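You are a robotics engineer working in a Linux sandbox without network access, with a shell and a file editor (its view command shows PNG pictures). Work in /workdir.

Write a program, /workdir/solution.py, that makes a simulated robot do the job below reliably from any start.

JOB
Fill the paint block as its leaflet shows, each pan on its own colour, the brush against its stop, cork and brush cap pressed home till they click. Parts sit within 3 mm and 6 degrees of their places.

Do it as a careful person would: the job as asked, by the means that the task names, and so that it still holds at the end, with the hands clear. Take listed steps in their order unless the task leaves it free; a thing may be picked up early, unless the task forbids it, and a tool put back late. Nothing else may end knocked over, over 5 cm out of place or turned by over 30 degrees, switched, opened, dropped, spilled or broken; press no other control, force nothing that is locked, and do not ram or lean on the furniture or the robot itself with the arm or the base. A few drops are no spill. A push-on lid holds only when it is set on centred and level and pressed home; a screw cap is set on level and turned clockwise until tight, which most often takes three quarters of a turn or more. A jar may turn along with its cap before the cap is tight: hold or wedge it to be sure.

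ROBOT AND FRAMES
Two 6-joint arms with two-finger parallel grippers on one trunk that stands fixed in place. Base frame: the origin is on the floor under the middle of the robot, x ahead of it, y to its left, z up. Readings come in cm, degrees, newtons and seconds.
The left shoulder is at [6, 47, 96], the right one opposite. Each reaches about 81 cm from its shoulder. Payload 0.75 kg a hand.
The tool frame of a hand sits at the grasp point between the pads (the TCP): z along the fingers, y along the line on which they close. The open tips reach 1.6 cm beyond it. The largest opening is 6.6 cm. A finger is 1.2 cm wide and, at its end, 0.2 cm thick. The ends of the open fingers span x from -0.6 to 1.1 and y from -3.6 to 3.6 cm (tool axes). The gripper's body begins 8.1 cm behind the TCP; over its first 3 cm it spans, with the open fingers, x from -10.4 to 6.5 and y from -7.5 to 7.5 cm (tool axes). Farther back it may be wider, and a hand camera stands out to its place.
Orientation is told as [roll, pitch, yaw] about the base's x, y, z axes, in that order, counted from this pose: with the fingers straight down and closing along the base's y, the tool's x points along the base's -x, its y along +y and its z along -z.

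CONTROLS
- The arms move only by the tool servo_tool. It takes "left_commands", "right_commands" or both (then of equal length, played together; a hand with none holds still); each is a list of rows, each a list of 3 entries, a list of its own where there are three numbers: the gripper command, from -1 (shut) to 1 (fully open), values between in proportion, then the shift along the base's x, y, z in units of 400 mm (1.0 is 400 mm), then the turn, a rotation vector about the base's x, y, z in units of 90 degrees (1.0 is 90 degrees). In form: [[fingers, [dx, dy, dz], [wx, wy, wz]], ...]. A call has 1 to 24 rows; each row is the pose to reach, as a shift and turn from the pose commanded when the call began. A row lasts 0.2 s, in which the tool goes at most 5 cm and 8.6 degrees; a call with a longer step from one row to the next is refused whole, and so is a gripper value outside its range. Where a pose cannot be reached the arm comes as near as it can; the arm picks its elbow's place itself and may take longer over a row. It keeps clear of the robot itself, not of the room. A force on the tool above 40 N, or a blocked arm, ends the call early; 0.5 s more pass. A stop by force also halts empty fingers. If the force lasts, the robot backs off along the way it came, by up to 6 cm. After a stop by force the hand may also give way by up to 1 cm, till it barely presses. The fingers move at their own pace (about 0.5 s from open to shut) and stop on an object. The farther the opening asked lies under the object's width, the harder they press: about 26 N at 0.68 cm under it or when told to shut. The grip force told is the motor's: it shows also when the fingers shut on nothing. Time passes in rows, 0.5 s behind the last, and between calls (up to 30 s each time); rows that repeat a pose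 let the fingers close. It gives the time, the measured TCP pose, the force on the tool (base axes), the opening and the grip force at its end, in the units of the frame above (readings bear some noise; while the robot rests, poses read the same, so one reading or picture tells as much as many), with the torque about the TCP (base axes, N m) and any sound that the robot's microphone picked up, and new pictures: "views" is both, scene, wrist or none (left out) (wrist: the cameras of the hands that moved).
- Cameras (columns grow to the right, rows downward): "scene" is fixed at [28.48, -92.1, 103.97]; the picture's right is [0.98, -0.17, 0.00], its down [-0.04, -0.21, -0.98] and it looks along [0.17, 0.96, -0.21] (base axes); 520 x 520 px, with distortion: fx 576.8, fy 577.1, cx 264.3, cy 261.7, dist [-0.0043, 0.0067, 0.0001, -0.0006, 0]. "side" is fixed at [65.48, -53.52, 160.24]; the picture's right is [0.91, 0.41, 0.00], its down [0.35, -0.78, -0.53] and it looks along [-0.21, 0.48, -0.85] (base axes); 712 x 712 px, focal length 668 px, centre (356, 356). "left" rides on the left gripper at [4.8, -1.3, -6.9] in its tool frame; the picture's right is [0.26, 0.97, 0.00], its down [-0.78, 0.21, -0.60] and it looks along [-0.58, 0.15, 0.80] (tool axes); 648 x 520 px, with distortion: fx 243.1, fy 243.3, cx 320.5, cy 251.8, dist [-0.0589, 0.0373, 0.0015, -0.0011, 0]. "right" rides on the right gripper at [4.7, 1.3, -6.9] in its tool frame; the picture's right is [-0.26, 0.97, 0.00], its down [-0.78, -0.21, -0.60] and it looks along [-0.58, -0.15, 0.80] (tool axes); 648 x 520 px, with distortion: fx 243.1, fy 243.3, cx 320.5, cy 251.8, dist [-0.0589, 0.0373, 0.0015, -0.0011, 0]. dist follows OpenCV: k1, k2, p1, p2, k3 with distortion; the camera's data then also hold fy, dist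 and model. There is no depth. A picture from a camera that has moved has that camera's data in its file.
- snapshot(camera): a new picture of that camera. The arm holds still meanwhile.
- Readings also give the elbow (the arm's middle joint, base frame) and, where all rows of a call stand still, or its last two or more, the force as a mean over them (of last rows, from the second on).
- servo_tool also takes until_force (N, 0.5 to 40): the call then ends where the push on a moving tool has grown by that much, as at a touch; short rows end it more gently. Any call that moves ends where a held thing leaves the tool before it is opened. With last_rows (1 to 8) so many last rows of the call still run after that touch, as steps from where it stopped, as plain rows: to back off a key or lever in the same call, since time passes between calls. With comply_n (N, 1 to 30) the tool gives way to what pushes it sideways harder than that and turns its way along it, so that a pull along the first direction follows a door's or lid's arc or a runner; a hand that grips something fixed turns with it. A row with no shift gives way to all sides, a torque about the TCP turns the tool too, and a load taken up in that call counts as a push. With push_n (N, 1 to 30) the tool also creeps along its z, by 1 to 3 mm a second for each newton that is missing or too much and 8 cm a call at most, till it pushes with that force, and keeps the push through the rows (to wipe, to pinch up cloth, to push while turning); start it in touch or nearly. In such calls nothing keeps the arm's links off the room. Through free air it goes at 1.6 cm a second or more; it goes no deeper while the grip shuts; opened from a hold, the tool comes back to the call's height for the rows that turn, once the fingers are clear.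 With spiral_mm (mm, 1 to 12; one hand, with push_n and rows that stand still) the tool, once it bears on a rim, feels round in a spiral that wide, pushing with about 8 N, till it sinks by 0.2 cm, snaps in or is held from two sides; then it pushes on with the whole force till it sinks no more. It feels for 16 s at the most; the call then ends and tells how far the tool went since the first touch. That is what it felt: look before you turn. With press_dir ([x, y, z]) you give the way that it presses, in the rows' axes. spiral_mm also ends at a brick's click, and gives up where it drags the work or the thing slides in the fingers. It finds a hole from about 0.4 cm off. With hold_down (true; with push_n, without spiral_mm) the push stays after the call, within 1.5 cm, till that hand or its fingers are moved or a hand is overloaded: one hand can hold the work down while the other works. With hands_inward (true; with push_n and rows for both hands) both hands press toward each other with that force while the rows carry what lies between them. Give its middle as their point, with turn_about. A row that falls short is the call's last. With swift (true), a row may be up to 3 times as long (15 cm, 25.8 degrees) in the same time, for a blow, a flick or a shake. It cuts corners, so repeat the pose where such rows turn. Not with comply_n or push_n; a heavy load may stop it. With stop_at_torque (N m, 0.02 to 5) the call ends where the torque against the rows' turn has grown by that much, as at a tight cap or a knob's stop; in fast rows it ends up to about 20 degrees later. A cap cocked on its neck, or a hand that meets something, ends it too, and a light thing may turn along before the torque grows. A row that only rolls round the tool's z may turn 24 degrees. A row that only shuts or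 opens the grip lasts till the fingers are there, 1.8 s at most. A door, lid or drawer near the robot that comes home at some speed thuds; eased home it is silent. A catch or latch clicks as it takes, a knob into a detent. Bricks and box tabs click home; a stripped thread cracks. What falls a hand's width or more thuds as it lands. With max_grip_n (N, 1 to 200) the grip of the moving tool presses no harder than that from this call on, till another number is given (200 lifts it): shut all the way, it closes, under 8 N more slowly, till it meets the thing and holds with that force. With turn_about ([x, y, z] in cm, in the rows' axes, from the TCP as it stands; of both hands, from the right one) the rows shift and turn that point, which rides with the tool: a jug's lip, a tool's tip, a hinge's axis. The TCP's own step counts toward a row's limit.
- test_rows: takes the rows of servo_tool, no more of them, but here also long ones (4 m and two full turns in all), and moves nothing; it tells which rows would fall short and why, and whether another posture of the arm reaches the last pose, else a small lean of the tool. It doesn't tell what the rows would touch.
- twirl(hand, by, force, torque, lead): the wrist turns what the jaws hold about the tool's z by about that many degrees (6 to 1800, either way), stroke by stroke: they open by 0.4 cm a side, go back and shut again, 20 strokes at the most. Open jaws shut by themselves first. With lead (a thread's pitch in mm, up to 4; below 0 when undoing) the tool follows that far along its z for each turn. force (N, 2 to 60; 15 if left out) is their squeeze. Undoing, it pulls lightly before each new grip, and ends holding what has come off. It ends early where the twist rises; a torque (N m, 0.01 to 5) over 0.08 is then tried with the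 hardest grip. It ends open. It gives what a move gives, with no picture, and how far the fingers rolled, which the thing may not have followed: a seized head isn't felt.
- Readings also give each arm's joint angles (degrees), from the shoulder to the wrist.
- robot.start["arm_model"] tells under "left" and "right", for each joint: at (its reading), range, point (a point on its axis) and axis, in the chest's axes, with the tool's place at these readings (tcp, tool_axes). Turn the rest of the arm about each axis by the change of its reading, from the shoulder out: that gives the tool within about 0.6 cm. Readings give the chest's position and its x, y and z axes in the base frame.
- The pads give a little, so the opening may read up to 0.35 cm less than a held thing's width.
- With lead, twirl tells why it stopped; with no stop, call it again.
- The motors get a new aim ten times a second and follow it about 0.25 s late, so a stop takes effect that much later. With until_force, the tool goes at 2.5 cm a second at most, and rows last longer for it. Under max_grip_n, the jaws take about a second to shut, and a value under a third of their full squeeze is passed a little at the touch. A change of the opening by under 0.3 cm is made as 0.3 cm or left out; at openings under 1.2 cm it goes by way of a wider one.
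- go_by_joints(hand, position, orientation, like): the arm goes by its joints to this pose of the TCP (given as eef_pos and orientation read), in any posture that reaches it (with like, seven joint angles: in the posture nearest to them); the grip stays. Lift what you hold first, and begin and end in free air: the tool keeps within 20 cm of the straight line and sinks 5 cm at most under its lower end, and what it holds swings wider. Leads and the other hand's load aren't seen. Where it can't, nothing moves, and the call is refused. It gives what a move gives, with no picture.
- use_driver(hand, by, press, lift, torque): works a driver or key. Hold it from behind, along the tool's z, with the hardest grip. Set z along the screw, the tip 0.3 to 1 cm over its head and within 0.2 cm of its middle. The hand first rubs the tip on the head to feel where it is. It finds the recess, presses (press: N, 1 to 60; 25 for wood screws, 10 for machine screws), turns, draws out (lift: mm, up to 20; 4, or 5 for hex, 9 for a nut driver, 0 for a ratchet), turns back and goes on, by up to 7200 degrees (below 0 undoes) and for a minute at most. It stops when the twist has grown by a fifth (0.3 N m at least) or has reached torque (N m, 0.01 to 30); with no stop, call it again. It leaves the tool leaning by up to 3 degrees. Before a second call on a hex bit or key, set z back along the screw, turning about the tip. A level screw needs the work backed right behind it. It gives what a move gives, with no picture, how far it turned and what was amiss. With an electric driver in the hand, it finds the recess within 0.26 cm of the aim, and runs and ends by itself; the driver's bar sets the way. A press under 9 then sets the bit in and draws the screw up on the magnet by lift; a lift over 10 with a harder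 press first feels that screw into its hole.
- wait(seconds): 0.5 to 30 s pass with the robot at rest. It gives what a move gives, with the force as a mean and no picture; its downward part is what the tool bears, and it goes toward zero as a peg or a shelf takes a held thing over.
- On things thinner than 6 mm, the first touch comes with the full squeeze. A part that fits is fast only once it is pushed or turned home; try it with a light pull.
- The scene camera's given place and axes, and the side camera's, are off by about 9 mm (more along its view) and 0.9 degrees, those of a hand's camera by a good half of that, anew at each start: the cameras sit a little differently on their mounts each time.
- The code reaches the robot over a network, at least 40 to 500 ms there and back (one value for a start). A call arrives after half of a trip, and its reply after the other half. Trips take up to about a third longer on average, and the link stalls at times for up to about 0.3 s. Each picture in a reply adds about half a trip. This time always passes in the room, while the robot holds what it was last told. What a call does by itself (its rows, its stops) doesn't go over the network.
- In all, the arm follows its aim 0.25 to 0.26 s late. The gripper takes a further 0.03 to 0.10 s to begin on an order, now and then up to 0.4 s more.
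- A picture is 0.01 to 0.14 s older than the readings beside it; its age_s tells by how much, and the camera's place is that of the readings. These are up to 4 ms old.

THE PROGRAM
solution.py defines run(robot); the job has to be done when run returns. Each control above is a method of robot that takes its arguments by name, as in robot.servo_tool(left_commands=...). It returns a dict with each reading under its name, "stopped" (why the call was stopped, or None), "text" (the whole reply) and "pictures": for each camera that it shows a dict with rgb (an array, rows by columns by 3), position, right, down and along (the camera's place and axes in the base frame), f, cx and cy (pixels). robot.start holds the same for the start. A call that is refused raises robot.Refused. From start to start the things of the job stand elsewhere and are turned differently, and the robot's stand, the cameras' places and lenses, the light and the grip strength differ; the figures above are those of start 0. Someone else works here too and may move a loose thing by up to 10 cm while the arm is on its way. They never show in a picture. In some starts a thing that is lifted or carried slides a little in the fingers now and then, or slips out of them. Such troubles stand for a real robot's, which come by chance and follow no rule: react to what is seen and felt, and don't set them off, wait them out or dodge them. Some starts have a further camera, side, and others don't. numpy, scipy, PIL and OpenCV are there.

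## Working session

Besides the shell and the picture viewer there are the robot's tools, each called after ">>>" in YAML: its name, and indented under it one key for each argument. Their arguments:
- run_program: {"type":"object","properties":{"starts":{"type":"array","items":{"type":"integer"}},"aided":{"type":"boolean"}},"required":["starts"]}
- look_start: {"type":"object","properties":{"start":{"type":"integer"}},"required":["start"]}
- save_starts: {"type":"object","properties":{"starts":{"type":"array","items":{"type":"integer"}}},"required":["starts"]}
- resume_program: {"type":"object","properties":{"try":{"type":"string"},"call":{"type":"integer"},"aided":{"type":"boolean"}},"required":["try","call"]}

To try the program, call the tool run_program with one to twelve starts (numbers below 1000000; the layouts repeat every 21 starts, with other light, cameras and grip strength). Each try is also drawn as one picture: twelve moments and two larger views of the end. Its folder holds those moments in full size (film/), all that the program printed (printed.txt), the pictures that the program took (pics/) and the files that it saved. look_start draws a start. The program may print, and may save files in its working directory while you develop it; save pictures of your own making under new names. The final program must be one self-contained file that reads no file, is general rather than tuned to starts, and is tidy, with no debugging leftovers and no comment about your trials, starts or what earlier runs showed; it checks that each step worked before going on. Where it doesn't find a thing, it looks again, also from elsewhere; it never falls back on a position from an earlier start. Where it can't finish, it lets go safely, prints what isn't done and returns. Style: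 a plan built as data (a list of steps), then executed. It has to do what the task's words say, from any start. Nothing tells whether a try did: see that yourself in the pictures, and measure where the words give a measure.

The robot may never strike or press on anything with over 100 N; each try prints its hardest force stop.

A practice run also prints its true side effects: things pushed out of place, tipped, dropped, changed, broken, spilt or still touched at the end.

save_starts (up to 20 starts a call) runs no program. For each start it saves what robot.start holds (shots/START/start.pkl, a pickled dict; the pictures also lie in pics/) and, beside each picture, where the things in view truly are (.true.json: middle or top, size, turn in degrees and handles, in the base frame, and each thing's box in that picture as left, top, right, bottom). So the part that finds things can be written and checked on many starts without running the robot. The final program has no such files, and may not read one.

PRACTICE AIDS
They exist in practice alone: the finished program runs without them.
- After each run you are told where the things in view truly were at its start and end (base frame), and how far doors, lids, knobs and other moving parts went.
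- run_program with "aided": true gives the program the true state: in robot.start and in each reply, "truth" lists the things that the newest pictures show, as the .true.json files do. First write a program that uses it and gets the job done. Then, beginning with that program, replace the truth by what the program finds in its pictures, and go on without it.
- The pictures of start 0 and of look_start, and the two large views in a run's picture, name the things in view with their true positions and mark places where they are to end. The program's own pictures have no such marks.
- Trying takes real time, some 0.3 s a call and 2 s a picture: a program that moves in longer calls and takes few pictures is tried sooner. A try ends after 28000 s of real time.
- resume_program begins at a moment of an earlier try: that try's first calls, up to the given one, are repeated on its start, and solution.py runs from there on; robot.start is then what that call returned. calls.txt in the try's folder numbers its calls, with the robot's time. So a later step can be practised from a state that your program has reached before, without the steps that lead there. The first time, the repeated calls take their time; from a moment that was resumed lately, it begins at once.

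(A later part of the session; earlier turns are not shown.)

```bash
cd /workdir && cat src/f_finding.py && cat x_top.py && cat w7.py && cat dev_log.py
```

```text
# ---------------------------------------------------------------- finding things on the table

BENCH_LOW, BENCH_HIGH = np.array([34.0, -62.0]), np.array([84.0, 48.0])


def hue(colours):
    return np.log((colours[..., :2] + 1) / (colours[..., 2:] + 1))


def spot_block(view):
    """The middle and the yaw (to a half turn) of the best block-sized patch of bare wood in a picture."""
    step = 0.5
    picture, seen = view.from_above(BENCH_LOW, BENCH_HIGH, TABLE + BLOCK_HEIGHT, step)
    warmth = (hue(picture) - hue(view.arm.cloth))[..., 0]
    wooden = (np.clip((warmth - 0.44) / 0.12, -1, 1) * seen).astype(np.float32)
    cells = np.stack(np.meshgrid(*[np.arange(-32, 33) * step] * 2, indexing="ij"), -1)
    best = []
    for yaw in np.radians(np.arange(0, 180, 6)):
        beyond = (abs(cells @ turn(UP * yaw)[:2, :2]) - BLOCK_HALF).max(-1)
        merit = cv2.filter2D(wooden, -1, 1.0 * (beyond < 0) - 0.7 * ((beyond > 0) & (beyond < 2.5)),
                             borderType=cv2.BORDER_CONSTANT)
        cell = np.unravel_index(merit.argmax(), merit.shape)
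        best.append((merit[cell], *(BENCH_LOW + step * np.array(cell)), yaw))
    return np.array(max(best)[1:])


def fit_block(view, block, filled=(), mask=None, slack=1.0):
    """The block's outline fitted to a picture, looked for within `slack` cm of where it is thought to be."""
    def outline(eye):
        return block_outline(eye, filled)

    expected = inv(view.pose) @ block
    table, rough = outline(inv(expected)[:3, 3]), slack > 1.5
    poses = np.vstack([swept(expected @ flat(0, 0, 0, yaw), expected[:3, :2], [slack] * 2, [slack / 7] * 2)
                       for yaw in np.radians([-8, -4, 0, 4, 8] if rough else [0])])
    start = best_of(view, poses, table, mask, 2.5 if rough else 1.5)
    return Fit(view, outline, start, spread_of(np.eye(3), [2] * 3, [5] * 3),
               [12, 10, 8, 6, 4, 3, 2, 2] if rough else [5, 4, 3, 2, 2], mask=mask)


def search_block(views, filled=()):
    """The picture and the fit that show the block best, or None."""
    found = []
    for view in views:
        place = spot_block(view)
        for quarter in range(4):
            fit = fit_block(view, block_at(place + (0, 0, quarter * np.pi / 2)), filled, slack=2.0)
            if fit.loose_share > 0.85 and fit.sought > 180 and tilt(view.pose @ fit.pose) < 0.25:
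                found.append((fit.sought * fit.share ** 4, view, fit))
    return max(found, key=lambda entry: entry[0])[1:] if found else None


def place_of(pose):
    return np.array([pose[0, 3], pose[1, 3], heading(pose[:3, 0])])


def table_colours(view):
    picture, seen = view.from_above(BENCH_LOW, BENCH_HIGH - (20, 0), TABLE, 0.5)
    return picture[seen & (picture[..., 2] > 70)]


def commonest_colour(views):
    """The cloth's colour in one camera's pictures of the table, which tells that camera's cast."""
    colours = np.vstack([table_colours(view) for view in views])[::20]
    return colours[(norm(hue(colours)[:, None] - hue(colours), axis=-1) < 0.04).sum(1).argmax()]


def cloth_colour(view, usual):
    """The cloth's colour in a picture, which tells its exposure; `usual` if too little of it shows."""
    colours = table_colours(view)
    like = norm(hue(colours) - hue(usual), axis=1) < 0.06
    return np.median(colours[like], axis=0) if like.sum() > 100 else usual


def colour_gap(seen, name, cloth, shadow=1.0):
    """How far colours lie from one of the kit's, in usual amounts, allowing for light and shade."""
    shades = np.geomspace(shadow * DARKEST.get(name, 0.8), BRIGHTEST.get(name, 1.15), 10)[:, None]
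    expected = np.log(np.minimum(shades * COLOURS[name] * cloth / CLOTH, 255) + 20).astype(np.float32)
    seen = np.log(np.asarray(seen, np.float32) + 20)
    squares = (seen ** 2).sum(-1)[..., None] - 2 * seen @ expected.T + (expected ** 2).sum(1)
    return np.sqrt(np.maximum(squares.min(-1), 0)) / 0.12


def read_colours(view):
    """Gives a picture its cloth's colour and a mask of the bare cloth."""
    view.cloth = view.arm.cloth = cloth_colour(view, view.arm.cloth)
    view.bare = (colour_gap(view.smooth, "cloth", view.cloth) < 0.75).astype(np.uint8)


def spot_part(view, name, height, colour=None):
    """Poses on the table at which a patch has the part's shape and its main colour or this one, the best first."""
    step, (radius, length) = 0.25, SIZES[name]
    low = np.maximum(BENCH_LOW, view.pose[:2, 3] - 30)
    high = np.minimum(BENCH_HIGH, view.pose[:2, 3] + 34)
    picture, seen = view.from_above(low, high, height + (0 if name in RODS else length), step)
    gaps = colour_gap(picture, colour or next(iter(patches(name))), view.cloth)
    like = (np.exp(-gaps ** 2 / 2) * seen).astype(np.float32)
    cells = np.stack(np.meshgrid(*[np.arange(-26, 27) * step] * 2, indexing="ij"), -1)
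    yaws = np.radians(np.arange(0, 180, 10)) if name in RODS else [0.0]
    merits = []
    for yaw in yaws:
        if name in RODS:
            beyond = (abs(cells @ turn(UP * yaw)[:2, :2]) - (min(length / 2, 4.5), radius)).max(-1)
        else:
            beyond = norm(cells, axis=-1) - radius + 0.15
        inside, around = beyond < 0, (beyond > 0.5) & (beyond < 1.3)
        merits.append(cv2.filter2D(like, -1, inside / inside.sum() - around / around.sum(),
                                   borderType=cv2.BORDER_CONSTANT))
    merits, poses = np.array(merits), []
    for _ in range(3):
        k, i, j = np.unravel_index(merits.argmax(), merits.shape)
        if merits[k, i, j] > 0.15:
            pose = flat(low[0] + step * i, low[1] + step * j, height, yaws[k])
            poses += [pose @ flat(0, 0, 0, end) @ flat(1.8, 0, 0) for end in (0, np.pi)] if name in BRUSHES else [pose]
        merits[:, max(i - 12, 0):i + 13, max(j - 12, 0):j + 13] = 0
    return poses


def fit_part(view, name, pose, shifts, turns, sweep, axes=None, outline=None):
    """A part fitted near `pose`. It may shift and turn along and about `axes` (its own if left out)."""
    outline = outline or (lambda eye: part_outline(name, eye))
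    view = view.tints() if name in RODS else view
    expected = inv(view.pose) @ pose
    axes = expected[:3, :3] if axes is None else view.pose[:3, :3].T @ axes
    yaws = np.radians([-6, -3, 0, 3, 6]) if name in RODS and turns[2] > 3 else [0]
    steps = np.maximum(np.array(sweep) / 9, 0.1)
    poses = np.vstack([swept(expected @ flat(0, 0, 0, yaw), axes, sweep, steps) for yaw in yaws])
    start = best_of(view, poses, outline(inv(expected)[:3, 3]))
    fit = Fit(view, outline, expected, spread_of(axes, shifts, turns), [4, 3, 2, 2], start)
    fit.world = view.pose @ fit.pose
    return fit


def strip(start, end):
    """Points along a rod."""
    return np.array([[x, y, 0] for x in np.linspace(start, end, 8) for y in (-0.15, 0, 0.15)])


def patches(name):
    """Points of a part that show one colour, by the colour's name."""
    radius, height = SIZES[name]
    if name == "brush":
        return {"brush": strip(-5.3, 2.3), "ferrule": strip(3.2, 3.8), "bristles": strip(4.6, 5.3)}
    if name == CAPPED:
        return {"brush": strip(-5.3, 2.3), "cap": strip(3.2, 6.4)}
    if name == "cap":
        return {"cap": strip(-1.5, 1.5)}
    radii = [radius - 0.15] * 2 if name == "dish" else [0.35 * radius, 0.65 * radius]
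    return {name: np.vstack([ring(12) * r for r in radii]) + height * UP}


def colour_at(view, points):
    pixels = view.pixels(points)
    shown = view.clear(pixels)
    return np.median(sample(view.rgb, pixels)[shown], axis=0) if shown.mean() > 0.3 else None


def colour_merit(view, name, pose):
    """How well the picture shows the part's colours at this pose, from 0 to 1."""
    gaps = []
    for patch, points in patches(name).items():
        colour = colour_at(view, carry(pose, points))
        gaps.append(2.0 if colour is None else colour_gap(colour, patch, view.cloth) * LENIENCE.get(patch, 1.0))
    return float(np.exp(-np.sum(np.square(gaps)) / 5))


def body_points(name, margin=0.0):
    """Points that span a part, in its own frame."""
    radius, length = SIZES[name]
    if name in RODS:
        hoop = (radius + margin) * ring(8)[:, [2, 0, 1]]
        return np.vstack([hoop + x * AHEAD for x in np.linspace(-length / 2 - margin, length / 2 + margin, int(length))])
    return np.vstack([(radius + margin) * ring(12) + z * UP for z in (0, length + margin)])


def bare_around(view, name, pose):
    """The share of bare cloth in a band round a part's image."""
    inner, outer = [view.cover([carry(inv(view.pose) @ pose, body_points(name, margin))], 0) for margin in (0.3, 0.9)]
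    band = (outer > inner) & (view.hidden == 0)
    return view.bare[band].mean() if band.any() else 0.0


def fit_lying(view, name, pose, sweep):
    """A part fitted as it stands or lies, with a merit from 0 to 1."""
    height, doubt = LYING.get(name, (0.0, 0.15))
    pose = flat(*pose[:2, 3], TABLE + height, heading(pose[:3, 0]))
    fit = fit_part(view, name, pose, [1, 1, doubt], [0.01, 1, 6] if name in RODS else [1, 1, 0.01], [sweep, sweep, 0])
    fit.merit = fit.share * min(1.0, fit.shown / 0.85) * colour_merit(view, name, fit.world)
    if fit.merit > 0.1:
        too_little, enough = {"brush": (-0.06, 0.24), "cap": (0.3, 0.9)}.get(name, (-0.17, 0.68))
        fit.merit *= np.interp(bare_around(view, name, fit.world), (too_little, enough), (0, 1))
    return fit


def fit_seated(view, name, pose):
    """A part fitted as it sits on the block, perhaps aslant, with a merit from 0 to 1."""
    if name in RODS:
        fits = [fit_part(view, name, pose, [0.6, 0.4, 0.3], [0.01, 3, 4], [1.2 * k, 0.8 * k, 0]) for k in (0.25, 1)]
    else:
        fits = [fit_part(view, name, pose, [0.3] * 3, [10, 10, 0.01], [0.8 * k] * 3,
                         outline=lambda eye: round_outline(name, eye, sunk=True)) for k in (0.25, 1)]
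    fit = max(fits, key=lambda fit: fit.share)
    fit.merit = fit.share * colour_merit(view, name, fit.world)
    return fit


def is_home(miss):
    return norm(miss[:2, 3]) < 0.3 and abs(miss[2, 3]) < 0.25 and tilt(miss) < np.radians(4)


def shows_mouth(view, pose):
    """Whether the end of the cap at its -x, which faces the camera, is dark inside."""
    face = colour_at(view, carry(pose, 0.25 * ring(8)[:, [2, 0, 1]] + CAP_MOUTH))
    side = colour_at(view, carry(pose, strip(-1.5, 1.5)))
    if face is None or side is None:
        raise Trouble("the cap's end is hidden")
    return face.sum() < 0.17 * side.sum()


def shows(view, name, pose):
    """Whether a picture should show a part at this pose, whole and near enough."""
    points = carry(pose, np.vstack(list(patches(name).values())))
    return view.clear(view.pixels(points)).all() and norm(pose[:3, 3] - view.pose[:3, 3]) < 40


def find_parts(views, names, vacant):
    """Poses of the named parts that these pictures show, at places which `vacant` allows."""
    sites, poses, merits = [], {}, {}
    for name in names:
        height, sweep = TABLE + LYING.get(name, [0.0])[0], {"pot": 2.0, "dish": 1.2, "brush": 1.2}.get(name, 0.7)
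        fits = [fit_lying(view, name, pose, sweep) for view in views
                for pose in spot_part(view, name, height) if vacant(name, pose[:3, 3])]
        for fit in sorted(fits, key=lambda fit: -fit.merit)[:10]:
            site = next((k for k, point in enumerate(sites) if norm(point - fit.world[:2, 3]) < 2), len(sites))
            if fit.merit < 0.25 or (name, site) in poses or not vacant(name, fit.world[:3, 3]):
                continue
            sites[site:site + 1] = [fit.world[:2, 3]]
            others = [fit_lying(view, name, fit.world, 1.0).merit for view in views if shows(view, name, fit.world)]
            best = sorted(others + [fit.merit], reverse=True)[:4]
            poses[name, site], merits[name, site] = fit.world, np.sum(best) / (len(best) + 0.5)
    table = np.array([[merits.get((name, site), 0.0) for site in range(len(sites) + 1)] for name in names])
    return {names[i]: poses[names[i], site] for i, site in zip(*linear_sum_assignment(-table)) if table[i, site] > 0.25}
# experiment: topple parts on purpose, then let find_lost stand them up
_R=np.random.default_rng(int(time.time()*1000)%100000)
def topple(self,name,tipped,drop):
    self.find_lost()
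    pose=self.loose.pop(name);self.lost[name]=pose
    relief,opening,options=self.relief(),open_for(name),[]
    starts=np.array([pose@flat(0,0,0,s) for s in np.radians(range(0,360,15))])
    for arm in self.arms:
        near=np.array([_R.uniform(42,58),_R.uniform(-25,25),TABLE])
        spots=[s[:3,3] for _,s in self.free_spots(arm,name,near,self.block)]
        ways=list(product(spots,range(0,360,30),(1,-1)))
        ends=np.array([resting(name,sp+UP*drop,np.radians(y),sg*np.radians(tipped)) for sp,y,sg in ways]);costs=_R.uniform(0,30,len(ways))
        for lean in np.radians(range(-55,56,5)) if ways else ():
            hold=tool_at(UP*(1.5 if name=='cork' else SIZES[name][1]/2),0,lean)@flat(0,0,0.3)
            here,a=cheapest(arm,starts@hold,slant(starts@hold),relief,opening)
            if here<np.inf:
                T=ends@hold;there,b=cheapest(arm,T,costs+np.where(T[:,2,2]<-.25,0,np.inf),relief,opening,.5)
                if there<np.inf:options.append((here+there,arm,hold,starts[a],ends[b]))
    if not options:
        self.loose[name]=self.lost.pop(name);log('CANNOT TOPPLE',name);return
    _,arm,hold,start,end=min(options,key=lambda o:o[0])
    arm.width=opening;self.travel(arm,shifted(start@hold,UP*(SIZES[name][0]+2.5)));arm.descend(start@hold,SIZES[name][0]);arm.grip(0)
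    hold=inv(start)@arm.pose;arm.lift(6);self.travel(arm,shifted(end@hold,UP*6));arm.move(end@hold,.6,free=False)
    self.lost[name]=end;arm.grip(opening);arm.lift(5)
    log('TOPPLED',name,tipped,middle(name,end),'top',round(np.degrees(heading(end[:3,2]))));print('(toppled',name,tipped,')')
_done=set()
def top_step(self,name,tipped,drop):
    if (name,tipped) not in _done:
        _done.add((name,tipped));topple(self,name,tipped,drop)
    self.find_lost();log('UPRIGHT?',name,self.loose[name][:3,3])
_pans=list(_R.choice(list(PAINT),3,replace=False))
PLAN[2:]=[(f'topple {n} {t}',top_step,str(n),t,d) for n,t,d in [('pot',90,.3),(_pans[0],90,.2),('cork',90,.3),(_pans[1],135,2.5),('pot',80,.5),('cork',130,2.5)]]
from kv import *
import sys
def classes(views,name,point):
    ways = [(0, 0), (0, np.pi)] + [(yaw, np.pi / 2) for yaw in np.radians(range(0, 360, 10))]
    poses = np.array([resting(name, point, *way) for way in ways])
    likes = [(view, likeness(view, name)) for view in views if shows(view, name, poses[0])]
    if not likes:return None
    for step in (1.3, 0.7, 0.4, 0.2, 0.1):
        tried = np.array([swept(pose, np.eye(3)[:, :2], [step] * 2, [step] * 2) for pose in poses])
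        merits = np.mean([shape_merits(*each, name, tried.reshape(-1, 4, 4)) for each in likes], axis=0).reshape(len(poses), -1)
        poses = tried[range(len(poses)), merits.argmax(1)]
    m=merits.max(1);k=m[2:].argmax()
    return f"up {m[0]:.2f} down {m[1]:.2f} side {m[2+k]:.2f} top {k*10} flipped {m[2+(k+18)%36]:.2f}",poses[m.argmax()]
if __name__=='__main__':
  for i in (40,41,42,43,44):
    K=[k for k in keeps('027',i) if k['tag']=='resting' and k['name']=='pot'][:8]
    for a,b in zip(K[::2],K[1::2]):
        print(i,a['n'],classes([kview(a),kview(b)],'pot',np.r_[middle('pot',a['rest'])[:2],TABLE])[0])
  ims=[]
  for i,n,name,p in((40,111,'cork',(59.4,-23.6)),(42,189,'cork',(48.7,-16.6)),(43,None,'cork',(51.2,-24)),(41,None,'cork',(48.2,-28.8)),(40,66,'pot',(40.4,-46.6)),(40,97,'yellow',(53.4,30.4)),(40,49,'cork',(61.2,-34)),(40,49,'dish',(55.7,-18.4))):
    K=[k for k in keeps('027',i) if k['tag']=='search']
    if n is None:
        t=[int(l[1:l.index(']')]) for l in open(f'runs/027_start{i}/dev.txt') if 'UPRIGHT? cork' in l];n=t[0]
    V=[kview(k) for k in K if k['n']==n][:2];r=classes(V,name,np.r_[p,TABLE]);print(i,n,name,r and r[0])
    if r:
      for v in V:
        P=r[1];c=v.pixels(middle(name,P));pts=skin(name)[0]
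        ims.append(overlay(v,[(inv(v.pose)@P,pts[::2],(0,0,255))],2,(c[0]-50,c[1]-50,c[0]+50,c[1]+50)))
  mont(ims,8,'a.png')
# development wrapper: logs and saves data
import pickle,time,sys
np.set_printoptions(precision=2,suppress=True,linewidth=200)
def dg(x): return np.r_[x[:3],np.degrees(x[3:])]
LOGF=open('dev.txt','w');KEEP=[];NC=[0]
def log(*a): print(f'[{NC[0]}]',*a,file=LOGF,flush=True)
def _wrap(owner,name,after):
    f=getattr(owner,name) if not isinstance(owner,dict) else owner[name]
    def g(*a,**k):
        r=f(*a,**k);after(r,*a,**k);return r
    if isinstance(owner,dict):owner[name]=g
    else:setattr(owner,name,g)
G=globals()
def _note(r,arm,reply,aim):
    if getattr(_note,'last',None) is not reply:NC[0]+=1
    _note.last=reply
    ls=[l for l in reply['text'].split('\n') if not l.startswith(('t:','left_','right_','chest','right joints','left joints','truth')) and l.strip()]
    ls=[l for l in ls if not l.startswith('stops so far')]
    if ls or reply['stopped']:log('   note',ls,reply['stopped'])
_wrap(Arm,'note',_note)
def _keep(tag,view,**kw):
    KEEP.append(dict(tag=tag,n=NC[0],pic=dict(rgb=view.rgb.astype(np.uint8),f=view.focal[0],fy=view.focal[1],cx=view.centre[0],cy=view.centre[1],dist=view.dist,right=view.pose[:3,0],down=view.pose[:3,1],along=view.pose[:3,2],position=view.pose[:3,3]),hidden=np.packbits(view.hidden),cloth=getattr(view,'cloth',None),tool=view.tool,**kw))
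_wrap(G,'fit_seated',lambda r,v,n,p:(log('   seated?',n,f'{r.share:.2f} {r.merit:.2f}',dg(gap(p,r.world))),_keep('seated',v,name=n,pose=p,fit=r.world)))
_wrap(G,'fit_block',lambda r,v,b,*a,**k:log('   block',v.arm.side,f'{r.share:.2f}/{r.loose_share:.2f}',r.sought,dg(gap(b,v.pose@r.pose))) if a else None)
def _mouth(r,view,pose):
    face=colour_at(view,carry(pose,0.25*ring(8)[:,[2,0,1]]-2.1*AHEAD));side=colour_at(view,carry(pose,strip(-1.5,1.5)))
    log('   mouth',r,face,side,pose[:3,3],np.degrees(heading(pose[:3,0])));_keep('mouth',view,pose=pose,result=r)
_wrap(G,'shows_mouth',_mouth)
_fp=fit_part
def fit_part(view,name,pose,*a,**k):
    r=_fp(view,name,pose,*a,**k);c=sys._getframe(1).f_code.co_name
    if c in('feel','face_bristles','cap_on_bristles'):
        d=gap(pose,r.world);log('  ',c,name,f'{r.share:.2f}',dg(np.r_[pose[:3,:3].T@d[:3],pose[:3,:3].T@d[3:]]))
        if r.share<.7 or name in RODS:_keep(c,view,name=name,pose=pose,fit=r.world)
    return r
_fl=fit_lying
def fit_lying(view,name,pose,sweep):
    r=_fl(view,name,pose,sweep)
    if sys._getframe(1).f_code.co_name=='sight':
        log('   sight',name,f'{r.share:.2f} {r.merit:.2f}',r.world[:3,3],dg(gap(pose,r.world)))
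        if r.merit<.45:_keep('sight',view,name=name,pose=pose,fit=r.world)
    return r
_pk=Hands.pick
def _pick(s,arm,name,pose,hold):
    log('pick',name,arm.side,'at',pose[:3,3],'lean',round(np.degrees(tilt(hold@frame(FINGERS_DOWN)))),'swerve',round(np.degrees(wrap(heading(pose[:3,0])-arm.bearing(pose[:3,3])))))
    r=_pk(s,arm,name,pose,hold);log('   picked',r,arm.reading('grip_width'),dg(gap(inv(hold),arm.held)) if r else '');return r
Hands.pick=_pick
_wrap(Hands,'put_down',lambda r,s,arm,spot:log('   put down'))
_wrap(Scene,'lose',lambda r,s,n:log('   LOST',n))
_wrap(Scene,'recognise',lambda r,s,v:(log('   recognise; still lost',list(s.lost)),[_keep('search',x,lost=list(s.lost)) for x in v]))
_wrap(Scene,'find_block',lambda r,s,a:log('   FOUND BLOCK',s.survey.place))
_wrap(Dragging,'best_route',lambda r,s:log('route',(r[0]*[1,1,57.3]).round(1).tolist(),r[1]))
_wrap(Dragging,'best_stroke',lambda r,s,g:log('stroke',r[0].side,r[1][:3,3],'lean',round(np.degrees(tilt(r[1]@frame(FINGERS_DOWN)))),r[2].round(1),r[3]*[1,1,57.3]))
_gd=Job.guide
def _guide(s,arm,seat,moves,*a,**k):
    out=[]
    for m in moves:
        _gd(s,arm,seat,[m],*a,**k);out.append(f"{(inv(seat)@arm.pose@arm.held)[:3,3]} F{np.round(arm.reading('contact_force')).astype(int)}")
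    log('   guide swerve',round(np.degrees(wrap(heading(seat[:3,0])-arm.bearing(seat[:3,3])))),' | '.join(out))
Job.guide=_guide
_wrap(G,'press',lambda r,f,*a:log('   press',[(a.side,v.round(0),carry(a.pose,TIP),a.reading('contact_force')) for a,v in f.items()]))
_wrap(Survey,'update',lambda r,s,v,f,*a:log('   chi',round(s.chi),r,s.place*[1,1,57.3]) if s.chi>20 else None)
_wrap(Job,'face_bristles',lambda r,s,arm,home:log('   faced tip',r,'mouth',carry(inv(home)@arm.pose@arm.held,CAP_MOUTH)))
_wrap(Job,'cap_on_bristles',lambda r,s,arm:log('   cap on bristles: way',r[1]))
_wrap(Job,'inspect',lambda r,s,arm,n:log('   inspect',n,dg(gap(np.eye(4),r))))
MOVES=[]
_fo=Arm.follow
def _follow(arm,path,*a,**k):
    rec=dict(n=NC[0],side=arm.side,by=[sys._getframe(i).f_code.co_name for i in(1,2,3)],q0=arm.joints,aim0=arm.aim,sag=arm.drift.copy(),path=np.array(path),part=arm.part)
    _fo(arm,path,*a,**k);rec.update(q=arm.joints,aim=arm.aim,F=arm.reading('contact_force'),t=arm.reply['t']);MOVES.append(rec)
Arm.follow=_follow
_at=attempt
def attempt(robot,title,action,*a):
    log('==',title,'t',round(time.process_time()))
    def act(*a):
        if a:attempt.job=a[0]
        try:action(*a)
        except Exception as e:
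            import traceback;log('TROUBLE',e,[f.name for f in traceback.extract_tb(e.__traceback__)]);raise
    r=_at(robot,title,act,*a)
    if title=='look over the table' and r:
        j=a[0];log('block',j.survey.place*[1,1,57.3],'front',j.bench.front,{n:p[:2,3].round(1).tolist() for n,p in j.loose.items()},list(j.lost))
        pickle.dump((j.survey.place,j.loose,j.bench.__dict__,[x.errors for x in j.arms],robot.start),open('state.pkl','wb'))
    return r
_run=run
def run(robot):
    try:_run(robot)
    finally:
        j=attempt.job;log('end block',j.survey.place*[1,1,57.3] if j.survey else None);pickle.dump(KEEP,open('keep.pkl','wb'));pickle.dump(MOVES,open('moves.pkl','wb'))
_fr=fit_resting
def fit_resting(views,name,point):
    r=_fr(views,name,point)
    if r[0]>.35 or sys._getframe(1).f_code.co_name=='find_fallen':log('   resting',name,f'{r[0]:.2f}',middle(name,r[1]),'tilt',round(np.degrees(tilt(r[1]))),'top',round(np.degrees(heading(r[1][:3,2]))))
    if sys._getframe(1).f_code.co_name=='find_fallen' and len(views)==2 and hasattr(views[0],'block'):[_keep('resting',v,name=name,rest=r[1],merit=r[0]) for v in views]
    return r
_tu=Hands.turn_up
def _turn_up(s,name,pose):
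    log('turn_up',name);_tu(s,name,pose);log('   turned',name,middle(name,s.lost[name]),'tilt',round(np.degrees(tilt(s.lost[name]))),'top',round(np.degrees(heading(s.lost[name][:3,2]))))
Hands.turn_up=_turn_up
```

```bash
cd /workdir && cat src/k_job.py src/l_run.py src/j_block.py
```

```text
# ---------------------------------------------------------------- the steps of the job

def way_in(name):
    """A round part's way home in three moves, each a list of (ahead, up, tipped in degrees) from its home.

    It comes tipped, so that its low edge dips into the well and is led to the middle by the well's far wall.
    """
    if name == "cork":
        return [(-0.1, 1.36, 5)], [(-0.1 + 0.02 * k, 1.36 - 0.2 * k, 5) for k in range(1, 6)], [(0, -0.04, 0)]
    low = 0.1 * SIZES[name][0]
    slide = zip(np.interp(range(9), [0, 3, 8], [-0.3, -0.28, 0.12]), np.interp(range(9), [0, 3, 8], [0.9 + low, 0.65, 0.25]))
    return [(-0.3, 1.0 + low, 6)], [(x, z, 6) for x, z in slide], [(-0.1 if name == "pot" else 0, 0.05, 0)]


def offset(ahead, up, tipped=0, aside=0):
    return frame(turn(LEFT * np.radians(tipped)), (ahead, aside, up))


def lies_home(miss):
    ends = carry(miss, [BRUSH_TIP, -BRUSH_TIP]) - [BRUSH_TIP, -BRUSH_TIP]
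    return -0.6 < miss[0, 3] < 0.2 and abs(miss[1, 3]) < 0.3 and abs(ends[:, 1]).max() < 0.5 and ends[:, 2].max() < 0.52


class Job(Dragging):
    """The steps. One whose result already holds does nothing."""

    corked = capped = False                             # whether the cork and the cap have clicked

    def bring(self, arm, over):
        """Carries the held part to a pose near its home and looks at both. Gives its home as seen from there."""
        name = arm.part
        for _ in range(3):
            home, relief, reserve = self.berth(name)
            pose = way_to(arm, name, home, inv(arm.held), relief - 0.2, reserve - 1.25)[1]
            if pose is None:
                raise Trouble(f"the {name} can't be put home as it is held")
            seat = inv(self.block) @ pose
            self.travel(arm, pose @ over @ inv(arm.held), look=True)
            view = self.look(arm)
            if not self.feel(view):
                raise Trouble(f"the {name} sits badly in the fingers")
            if view.block is None:
                self.find_block(arm)
            elif norm(gap(arm.pose @ arm.held, view.block @ seat @ over)[:3]) < 1.2:
                return view.block @ seat
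        raise Trouble(f"the {name} doesn't come over its place")

    def guide(self, arm, home, moves, free=False):
        """Leads the held part through poses near its home, one call for each list of them."""
        for move in moves:
            tools = [home @ offset(*point) @ inv(arm.held) for point in move]
            arm.follow(arm.line(tools[0], 0.3) if len(tools) == 1 else arm.through(tools), free=free)

    def insert(self, name):
        """Fetches a round part and lets go of it in its place."""
        arm = self.fetch(name)
        moves = way_in(name)
        home = self.bring(arm, offset(0, moves[0][0][1] + 0.9 + DROOP.get(name, 0) / 2, moves[0][0][2]))
        self.guide(arm, home, moves[:1], free=True)
        self.guide(arm, home, moves[1:])
        self.let_go(arm)
        return arm

    def inspect(self, arm, name):
        """How a part sits: its pose relative to its home, from the picture just taken or else from a new one."""
        self.loose[name] = self.home(name)
        self.lost.pop(name, None)
        view = self.look(arm)
        if view.block is None:
            self.find_block(arm)
            self.loose[name] = self.home(name)
            self.view_from(arm, middle(name, self.home(name)), 7)
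            view = self.look(arm)
        home = (self.block if view.block is None else view.block) @ HOMES[name]
        fit = fit_seated(view, name, home)
        if fit.merit < 0.3:
            self.lose(name)
            raise Trouble(f"the {name} is not in its place")
        self.loose[name] = fit.world
        return inv(home) @ fit.world

    def settle_in(self, name):
        self.seated.add(name)
        del self.loose[name]

    def touch(self, arm, point, alone=True, lean=10):
        """Brings the shut fingertips down to a point."""
        ways = [(pitch, side) for pitch in range(lean - 6, 42, 3) for side in range(-60, 61, 20)]
        tools = np.array([tool_at(point, arm.bearing(point) + np.radians(side), np.radians(pitch)) for pitch, side in ways])
        best = cheapest(arm, tools, abs(np.array(ways) - (lean, 0)) @ (1, 0.3), self.relief() - 0.8, 0, 0.5)[1]
        if best is None:
            raise Trouble(f"the {arm.side} fingertips can't get there")
        arm.width = 0
        self.travel(arm, shifted(tools[best], UP * 1.5), alone)
        arm.descend(tools[best], 0.7)

    def seat(self, name):
        """A pan, the dish or the pot goes into its well; if it sticks aslant, its high side is pushed down."""
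        if name in self.seated:
            return
        radius, height = SIZES[name]
        arm = self.insert(name)
        for pushes_left in (2, 1, 0):
            miss = self.inspect(arm, name)
            if is_home(miss):
                return self.settle_in(name)
            if not pushes_left or tilt(miss) < 0.04:
                raise Trouble(f"the {name} doesn't sit in its well")
            pose = self.loose[name]
            high = -unit(pose[:3, 2] * (1, 1, 0))
            self.touch(arm, carry(pose, UP * height) + high * (radius / 2 if name in PAINT else radius - 0.15))
            arm.move(shifted(arm.pose, -0.6 * UP - 0.4 * high), 0.2, free=False)
            arm.lift(1.5)
            arm.width = open_for(name)
            arm.lift(1.5, look=True)

    def cork(self):
        """The cork is set on the pot and pressed till it clicks."""
        if "cork" in self.seated:
            return
        if self.corked:
            arm = self.nearest_arm(self.home("cork")[:3, 3])
        else:
            for each in self.arms:
                each.clicked = False
            arm = self.insert("cork")
            self.inspect(arm, "cork")
        for _ in range(2):
            pose = self.loose.get("cork", self.home("cork"))
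            self.touch(arm, carry(pose, UP * (SIZES["cork"][1] - 0.1)) - pose[:3, 2] * (1, 1, 0) * 5)
            for force in (6, 11, 16, 22, 28):
                press({arm: -UP * force})
                self.corked |= arm.clicked
                if self.corked:
                    break
            press({arm: np.zeros(3)})
            arm.lift(1.5)
            arm.width = open_for("cork")
            arm.lift(2.0, look=True)
            if is_home(self.inspect(arm, "cork")) and self.corked:
                return self.settle_in("cork")
        raise Trouble("the cork doesn't click home")

    def lay(self, name):
        """The brush is laid between its pegs and slid against its stop."""
        if name not in self.loose and name not in self.lost:
            return
        if name in self.loose and lies_home(inv(self.home(name)) @ self.loose[name]):
            self.look_at(self.right, name)
            if lies_home(self.inspect(self.right, name)):
                return self.settle_in(name)
        arm = self.fetch(name)
        home = self.bring(arm, offset(0.6, 1.8))
        arm.reach(home @ offset(0.6, 0.85) @ inv(arm.held), 0.3, 0.22, 3)
        self.guide(arm, home, [[(0.6, 0.15)], [(-0.35, 0.15)], [(-0.35, -0.05)]])
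        self.let_go(arm)
        if not lies_home(self.inspect(arm, name)):
            raise Trouble(f"the {name} doesn't lie against its stop")
        self.settle_in(name)

    def face_bristles(self, arm, home):
        """Brings the cap's mouth in front of the brush's tip, by sight. Gives the tip's place from the cap's home."""
        brush = home @ inv(HOMES["cap"]) @ HOMES["brush"]
        tip = carry(inv(home) @ brush, BRUSH_TIP)
        for look, height in enumerate([1.2] + [0.12] * 6):
            arm.move(home @ offset(tip[0] + 2.7, height, 0, tip[1]) @ inv(arm.held), 0.4, look=True)
            view = hand_view(arm)
            fit = fit_part(view, "brush", brush, [0.3, 0.4, 0.05], [0.01, 0.3, 2], [0.6, 0.7, 0],
                           outline=bristle_outline)
            if fit.share > 0.7 and fit.sought > 16:
                tip = carry(inv(home) @ fit.world, BRUSH_TIP)
            elif look == 0:
                break
            felt, miss = self.feel(view), carry(inv(home) @ arm.pose @ arm.held, CAP_MOUTH) - tip
            if felt and abs(miss[1]) < 0.17 and -0.1 < miss[2] < 0.28:
                return tip
        raise Trouble("the cap doesn't come in front of the bristles")

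    def thread(self):
        """The cap takes the bristles in, is lifted over the pegs and left to roll in between them."""
        if "brush" not in self.seated:
            return
        arm = self.fetch("cap")
        home = self.bring(arm, offset(0, 3, 0, 1))
        self.mouth_known = False
        self.unseat("brush")
        x, y, _ = self.face_bristles(arm, home) + 1.55 * AHEAD
        self.guide(arm, home, [[(x, 0.05, 0, y)], [(x - 0.05, 0.7, 0, y / 2)], [(1.8, 0.7)]], free=True)
        self.guide(arm, home, [[(1.7, 0.1)]])
        self.release(arm, 1.0)
        arm.lift(2.5)
        self.seated.add(CAPPED)
        del self.loose["cap"], self.loose["brush"]

    def cap_on_bristles(self, arm):
        """Looks whether the cap lies in line with the brush. Gives its home, and how far it still is from there."""
        view, home = self.close_look(arm, "cap", 2.5)
        fit = fit_part(view, "cap", home @ offset(1.2, 0), [1.5, 0.3, 0.1], [0.01, 0.7, 3], [1.6, 0.5, 0])
        miss = (inv(home) @ fit.world)[:3, 3]
        if fit.share * colour_merit(view, "cap", fit.world) < 0.4 or not -0.5 < miss[0] < 2.5 or abs(miss[1]) > 0.6:
            self.seated.remove(CAPPED)
            self.loose["brush"], self.lost["cap"] = self.home("brush"), fit.world
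            raise Trouble("the cap doesn't lie between its pegs")
        return shifted(home, home[:3, 1] * miss[1] / 2), miss[0]

    def press_cap(self):
        """The cap is held low by its closed end and pressed on till it clicks, while the left hand holds the block."""
        if self.capped:
            return
        arm = self.right
        home, way = self.cap_on_bristles(arm)
        inward, across = -home[:3, 0], home[:3, 1]
        self.touch(self.left, carry(self.block, STEADY), alone=False, lean=30)
        arm.descend(home @ offset(way + 0.2, -0.18) @ holds_for("cap", STEEPEST)[0][1], 0.8)
        arm.grip(0)
        arm.clicked, start = False, carry(arm.pose, TIP)
        anchors = {self.left: self.left.joints, arm: arm.line(shifted(arm.pose, way / 2 * inward), 1.0)[-1]}
        for force in range(0, 22, 3):
            if not spans(arm, "cap"):
                break
            press({arm: force * (inward + 0.2 * across) - 4 * UP, self.left: -15 * UP - force * inward}, anchors)
            if arm.clicked or norm(carry(arm.pose, TIP) - start - way * inward) > max(way + 0.3, 1.0):
                break
        self.capped = arm.clicked
        press({arm: -2 * UP, self.left: -10 * UP})
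        arm.grip(diameter("cap") + 1.3)
        arm.lift(3.5)
        press({self.left: np.zeros(3)})
        self.left.lift(4)
        if not self.capped:
            raise Trouble("the cap doesn't click home")
        self.unseat(CAPPED)

    def look_at(self, arm, name, height=5.0):
        """Takes a close picture of a part's home."""
        arm.width = open_for(name)
        if name in RODS:
            hold = holds_for(name, STEEPEST)[0][1]
            self.travel(arm, shifted(self.home(name) @ hold, UP * height), look=True)
        else:
            self.view_from(arm, middle(name, self.home(name)), height)

    def close_look(self, arm, name, height):
        """A close picture of a part's home, and that home as seen from there."""
        for _ in range(3):
            self.look_at(arm, name, height)
            before, view = self.survey.place, self.look(arm)
            if view.block is None:
                self.find_block(arm)
            elif extent(self.survey.place - before) < 1.0:
                return view, view.block @ HOMES[name]
        raise Trouble("the block doesn't show from close by")

    def check(self):
        """A last look at all the parts; one that is not home after all is left to be done again."""
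        self.right.width = OPEN
        self.view_from(self.right, self.block[:3, 3], 10)
        view = self.look(self.right)
        for name in sorted(self.seated - {"pot", CAPPED}):
            home = (self.block if view.block is None else view.block) @ HOMES[name]
            fit = fit_seated(view, name, home)
            if fit.merit < 0.3 or not is_home(inv(home) @ fit.world):
                arm = self.nearest_arm(home[:3, 3])
                self.look_at(arm, name)
                self.unseat(name)
                if not is_home(self.inspect(arm, name)):
                    raise Trouble(f"the {name} has come out of its place")
                self.settle_in(name)

    def withdraw(self):
        for arm in self.arms:
            self.park(arm)
# ---------------------------------------------------------------- the plan

PLAN = [("look over the table", Job.look_over),
        ("draw the block near", Job.draw_block_near),
        *[(f"seat the {name} pan", Job.seat, name) for name in PAINT],
        ("seat the dish", Job.seat, "dish"),
        ("seat the pot", Job.seat, "pot"),
        ("cork the pot", Job.cork),
        ("lay the brush against its stop", Job.lay, "brush"),
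        ("lead the cap over the bristles", Job.thread),
        ("press the cap home", Job.press_cap),
        ("see that the capped brush lies against its stop", Job.lay, CAPPED),
        ("check the filled block", Job.check)]
ATTEMPTS = 6


def attempt(robot, title, action, *arguments):
    """Runs an action and tells whether it went through."""
    try:
        action(*arguments)
        return True
    except (Trouble, robot.Refused) as trouble:
        print(f"{title}: {trouble}")
        return False


def run(robot):
    """Works through the plan; after a trouble it makes safe and takes the plan from the top again."""
    job, troubles, step = Job(robot), [0] * len(PLAN), 0
    while step < len(PLAN):
        title, action, *arguments = PLAN[step]
        if attempt(robot, title, action, job, *arguments):
            step += 1
            continue
        attempt(robot, "make safe", job.recover)
        troubles[step] += 1
        if troubles[step] == ATTEMPTS:
            break
        if troubles[step] == ATTEMPTS // 2:
            attempt(robot, "look over the table again", job.look_again)
        step = 0
    attempt(robot, "withdraw", job.withdraw)
    print("not done: " + "; ".join(entry[0] for entry in PLAN[step:]) if PLAN[step:] else "the paint block is filled")
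# ---------------------------------------------------------------- drawing the block within easy reach

STEADY = np.array([-8.4, BED, 0.0])                     # where the left hand holds the block down
WALLS = [(np.array(WELLS[a][:2]), np.array(WELLS[b][:2]), {a, b}) for a in PAINT for b in PAINT
         if 0 < norm(np.subtract(WELLS[a], WELLS[b])) < 6.5]


def beyond_block(places, points):
    """How far points lie outside the block when it stands at these places."""
    offsets = (points[:, 0] + 1j * points[:, 1] - (places[..., :1] + 1j * places[..., 1:2])) * np.exp(-1j * places[..., 2:])
    return np.hypot(np.maximum(abs(offsets.real) - BLOCK_HALF[0], 0), np.maximum(abs(offsets.imag) - BLOCK_HALF[1], 0))


def extent(step):
    """How far a step of the block's place moves its edge."""
    return norm(step[..., :2], axis=-1) + 12 * abs(step[..., 2])


def routes_from(place, front):
    """Routes of two straight legs to places where the brush's bed faces the robot: start, corner and end."""
    yaw = np.clip(wrap(place[2] + np.pi / 2), -0.17, 0.17) - np.pi / 2
    yaw = place[2] + wrap(yaw - place[2])
    ends = np.array([(*place[:2], yaw)] + [(x, y, yaw) for x in front + np.arange(9.5, 22, 1.5) for y in range(-16, 9, 2)])
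    shares = np.array([(a, b, c) for a in (0, 0.5, 1) for b in (0, 0.5, 1) for c in (0, 0.5, 1)])
    corners = place + shares * (ends[:, None] - place)
    return np.stack(np.broadcast_arrays(place, corners, ends[:, None]), 2)


def course(routes):
    return np.concatenate([np.linspace(routes[..., k, :], routes[..., k + 1, :], 8, axis=-2) for k in (0, 1)], -2)


class Dragging(Hands):
    """The far wells are at the edge of the arms' reach, so the block is drawn nearer before it is filled."""

    def efforts(self, ends):
        """For each place of the block: the work with each round part if it is left or set aside, and the rest."""
        def lean(arm, point):
            return arm.lean_for(np.array([carry(block_at(end), point) for end in ends]))

        left, aside = {}, {}
        for name in set(GRIP_HEIGHTS) & set(self.loose):
            leans = np.array([lean(arm, HOMES[name][:3, 3]) for arm in self.arms])
            strain = 0.04 * np.maximum(leans - 10, 0) + 0.5 * np.maximum(leans - 20, 0)
            far = np.array([[arm.lean_for(self.loose[name][:3, 3]) > STEEPEST - 3] for arm in self.arms])
            left[name], aside[name] = (strain + far).min(0), strain.min(0) + 1
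        rest = sum(0.5 * np.maximum(lean(arm, point) - most, 0) for arm, point, most in (
            (self.right, HOMES["brush"][:3, 3], 12), (self.right, (3, BED, 0), 0), (self.left, STEADY, 28)))
        return left, aside, rest

    def best_route(self):
        """The route that makes the least work in all, and the parts that stand in its way."""
        place = self.survey.place
        routes = routes_from(place, self.bench.front)
        places = course(routes)
        fixed = (self.relief("block", *(set(SIZES) - {"brush"})) > 0).astype(np.uint8)
        border = MAP[fixed > cv2.erode(fixed, disc(CELL))][::4]
        border = border[norm(border[:, :2] - (place[:2] + (self.bench.front + 12, 0)) / 2, axis=1) < 30]
        room = np.array([beyond_block(each, border).min(-1) for each in places])
        left, aside, rest = self.efforts(routes[:, 0, 2])
        legs = extent(np.diff(routes, axis=2))
        costs = (rest[:, None] + (0.02 * legs + 0.5 * (legs > 1.0)).sum(-1)
                 + 10 * np.maximum(np.minimum(room[..., 0], 1.5) - 0.2 - room.min(-1), 0)
                 + 2 * np.maximum(self.bench.front + 9 - places[..., 0].min(-1), 0))
        blocked = {}
        for name in set(self.loose) - {"brush"}:
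            radius = 2.2 if name == "cap" else SIZES[name][0]
            clear = beyond_block(places, self.loose[name][None, :2, 3])[..., 0] - radius
            blocked[name] = clear.min(-1) < np.minimum(clear[..., 0] - 0.2, 0.9)
            costs += np.where(blocked[name], *(each.get(name, np.full(len(rest), usual))[:, None]
                                               for each, usual in ((aside, 2), (left, 0))))
            costs += 100 * blocked[name] * (name in self.stuck)
        best = np.unravel_index(costs.argmin(), costs.shape)
        return routes[best], [name for name in blocked if blocked[name][best]]

    def draw_block_near(self):
        if self.station is not None and (extent(self.survey.place - self.station) < 4 or len(self.seated) > 6):
            return
        self.find_lost()
        for _ in range(30):
            route, in_way = self.best_route()
            legs = extent(np.diff(route, axis=0))
            if legs.sum() < 1.5:
                self.station = self.survey.place
                return
            if in_way:
                swept_over = relief_of([carry(block_at(place), BLOCK_BODY) for place in course(route)])
                name = max(in_way, key=lambda name: abs(self.loose[name][1, 3]) - self.loose[name][0, 3])
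                self.set_aside(name, block_at(route[2]), grown(swept_over, 0.5) > 0)
            else:
                self.drag(route[1] if legs[0] > 1.0 else route[2])
            self.find_lost()
        raise Trouble("the block doesn't come near")

    def best_stroke(self, goal):
        """The pinch of a wall between two wells that takes the block farthest: arm, hold, opening and end place."""
        places = np.linspace(self.survey.place, goal, 9)
        blocks, relief, strokes = np.array([block_at(place) for place in places]), self.relief("block"), []
        for a, b, names in WALLS:
            for lean in range(-10, 41, 10) if not names & self.seated else ():
                hold = tool_at(np.r_[(a + b) / 2, -0.3], heading(b - a) - np.pi / 2, np.radians(lean))
                tools = blocks @ hold
                crowded = crowding(shifted(tools, UP * 0.3), relief, norm(b - a))
                for arm in self.arms:
                    good = (arm.spare(tools) > 0.6) & (crowded < 10)
                    last = np.argmin(np.r_[good, False]) - 1
                    if last > 0:
                        cost = 0.05 * abs(lean) + 0.1 * norm(a + b) + 0.5 * arm.parked - 0.3 * norm(b - a) - 2 * last
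                        strokes.append((cost, arm, hold, norm(b - a) - 0.1, tools[:last + 1], places[last]))
        for _, arm, hold, opening, tools, end in sorted(strokes, key=lambda stroke: stroke[0]):
            joints = [arm.joints_for(tool) for tool in tools]
            if all(each is not None for each in joints) and abs(np.diff(joints, axis=0)).max() < 0.5:
                return arm, hold, opening, end
        raise Trouble("the block can't be pinched")

    def drag(self, goal):
        """One stroke toward a place."""
        arm, hold, arm.width, end = self.best_stroke(goal)
        before = self.survey.place
        self.travel(arm, shifted(self.block @ hold, UP * 4), look=True)
        if self.look(arm).block is None:
            self.find_block(arm)
            return
        if self.lost or extent(self.survey.place - before) > 2:
            return
        arm.descend(self.block @ hold, 0.8)
        wall = arm.width + 0.1 - 2.9
        if abs(arm.grip(0) - wall) > 0.4:
            raise Trouble("the block's wall is not between the fingers")
        hold = inv(self.block) @ arm.pose
        count = int(extent(end - self.survey.place) / 0.7) + 2
        try:
            arm.follow(arm.through([block_at(place) @ hold for place in np.linspace(self.survey.place, end, count)]),
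                       rest=2, free=False)
        finally:
            self.survey.place = place_of(arm.pose @ inv(hold))
            self.survey.loosen(2.0)
        press({arm: np.zeros(3)})
        arm.grip(wall + 2)
        arm.lift(5, look=True)
        if self.track_block(hand_view(arm), slack=2.0) is None:
            self.find_block(arm)
```

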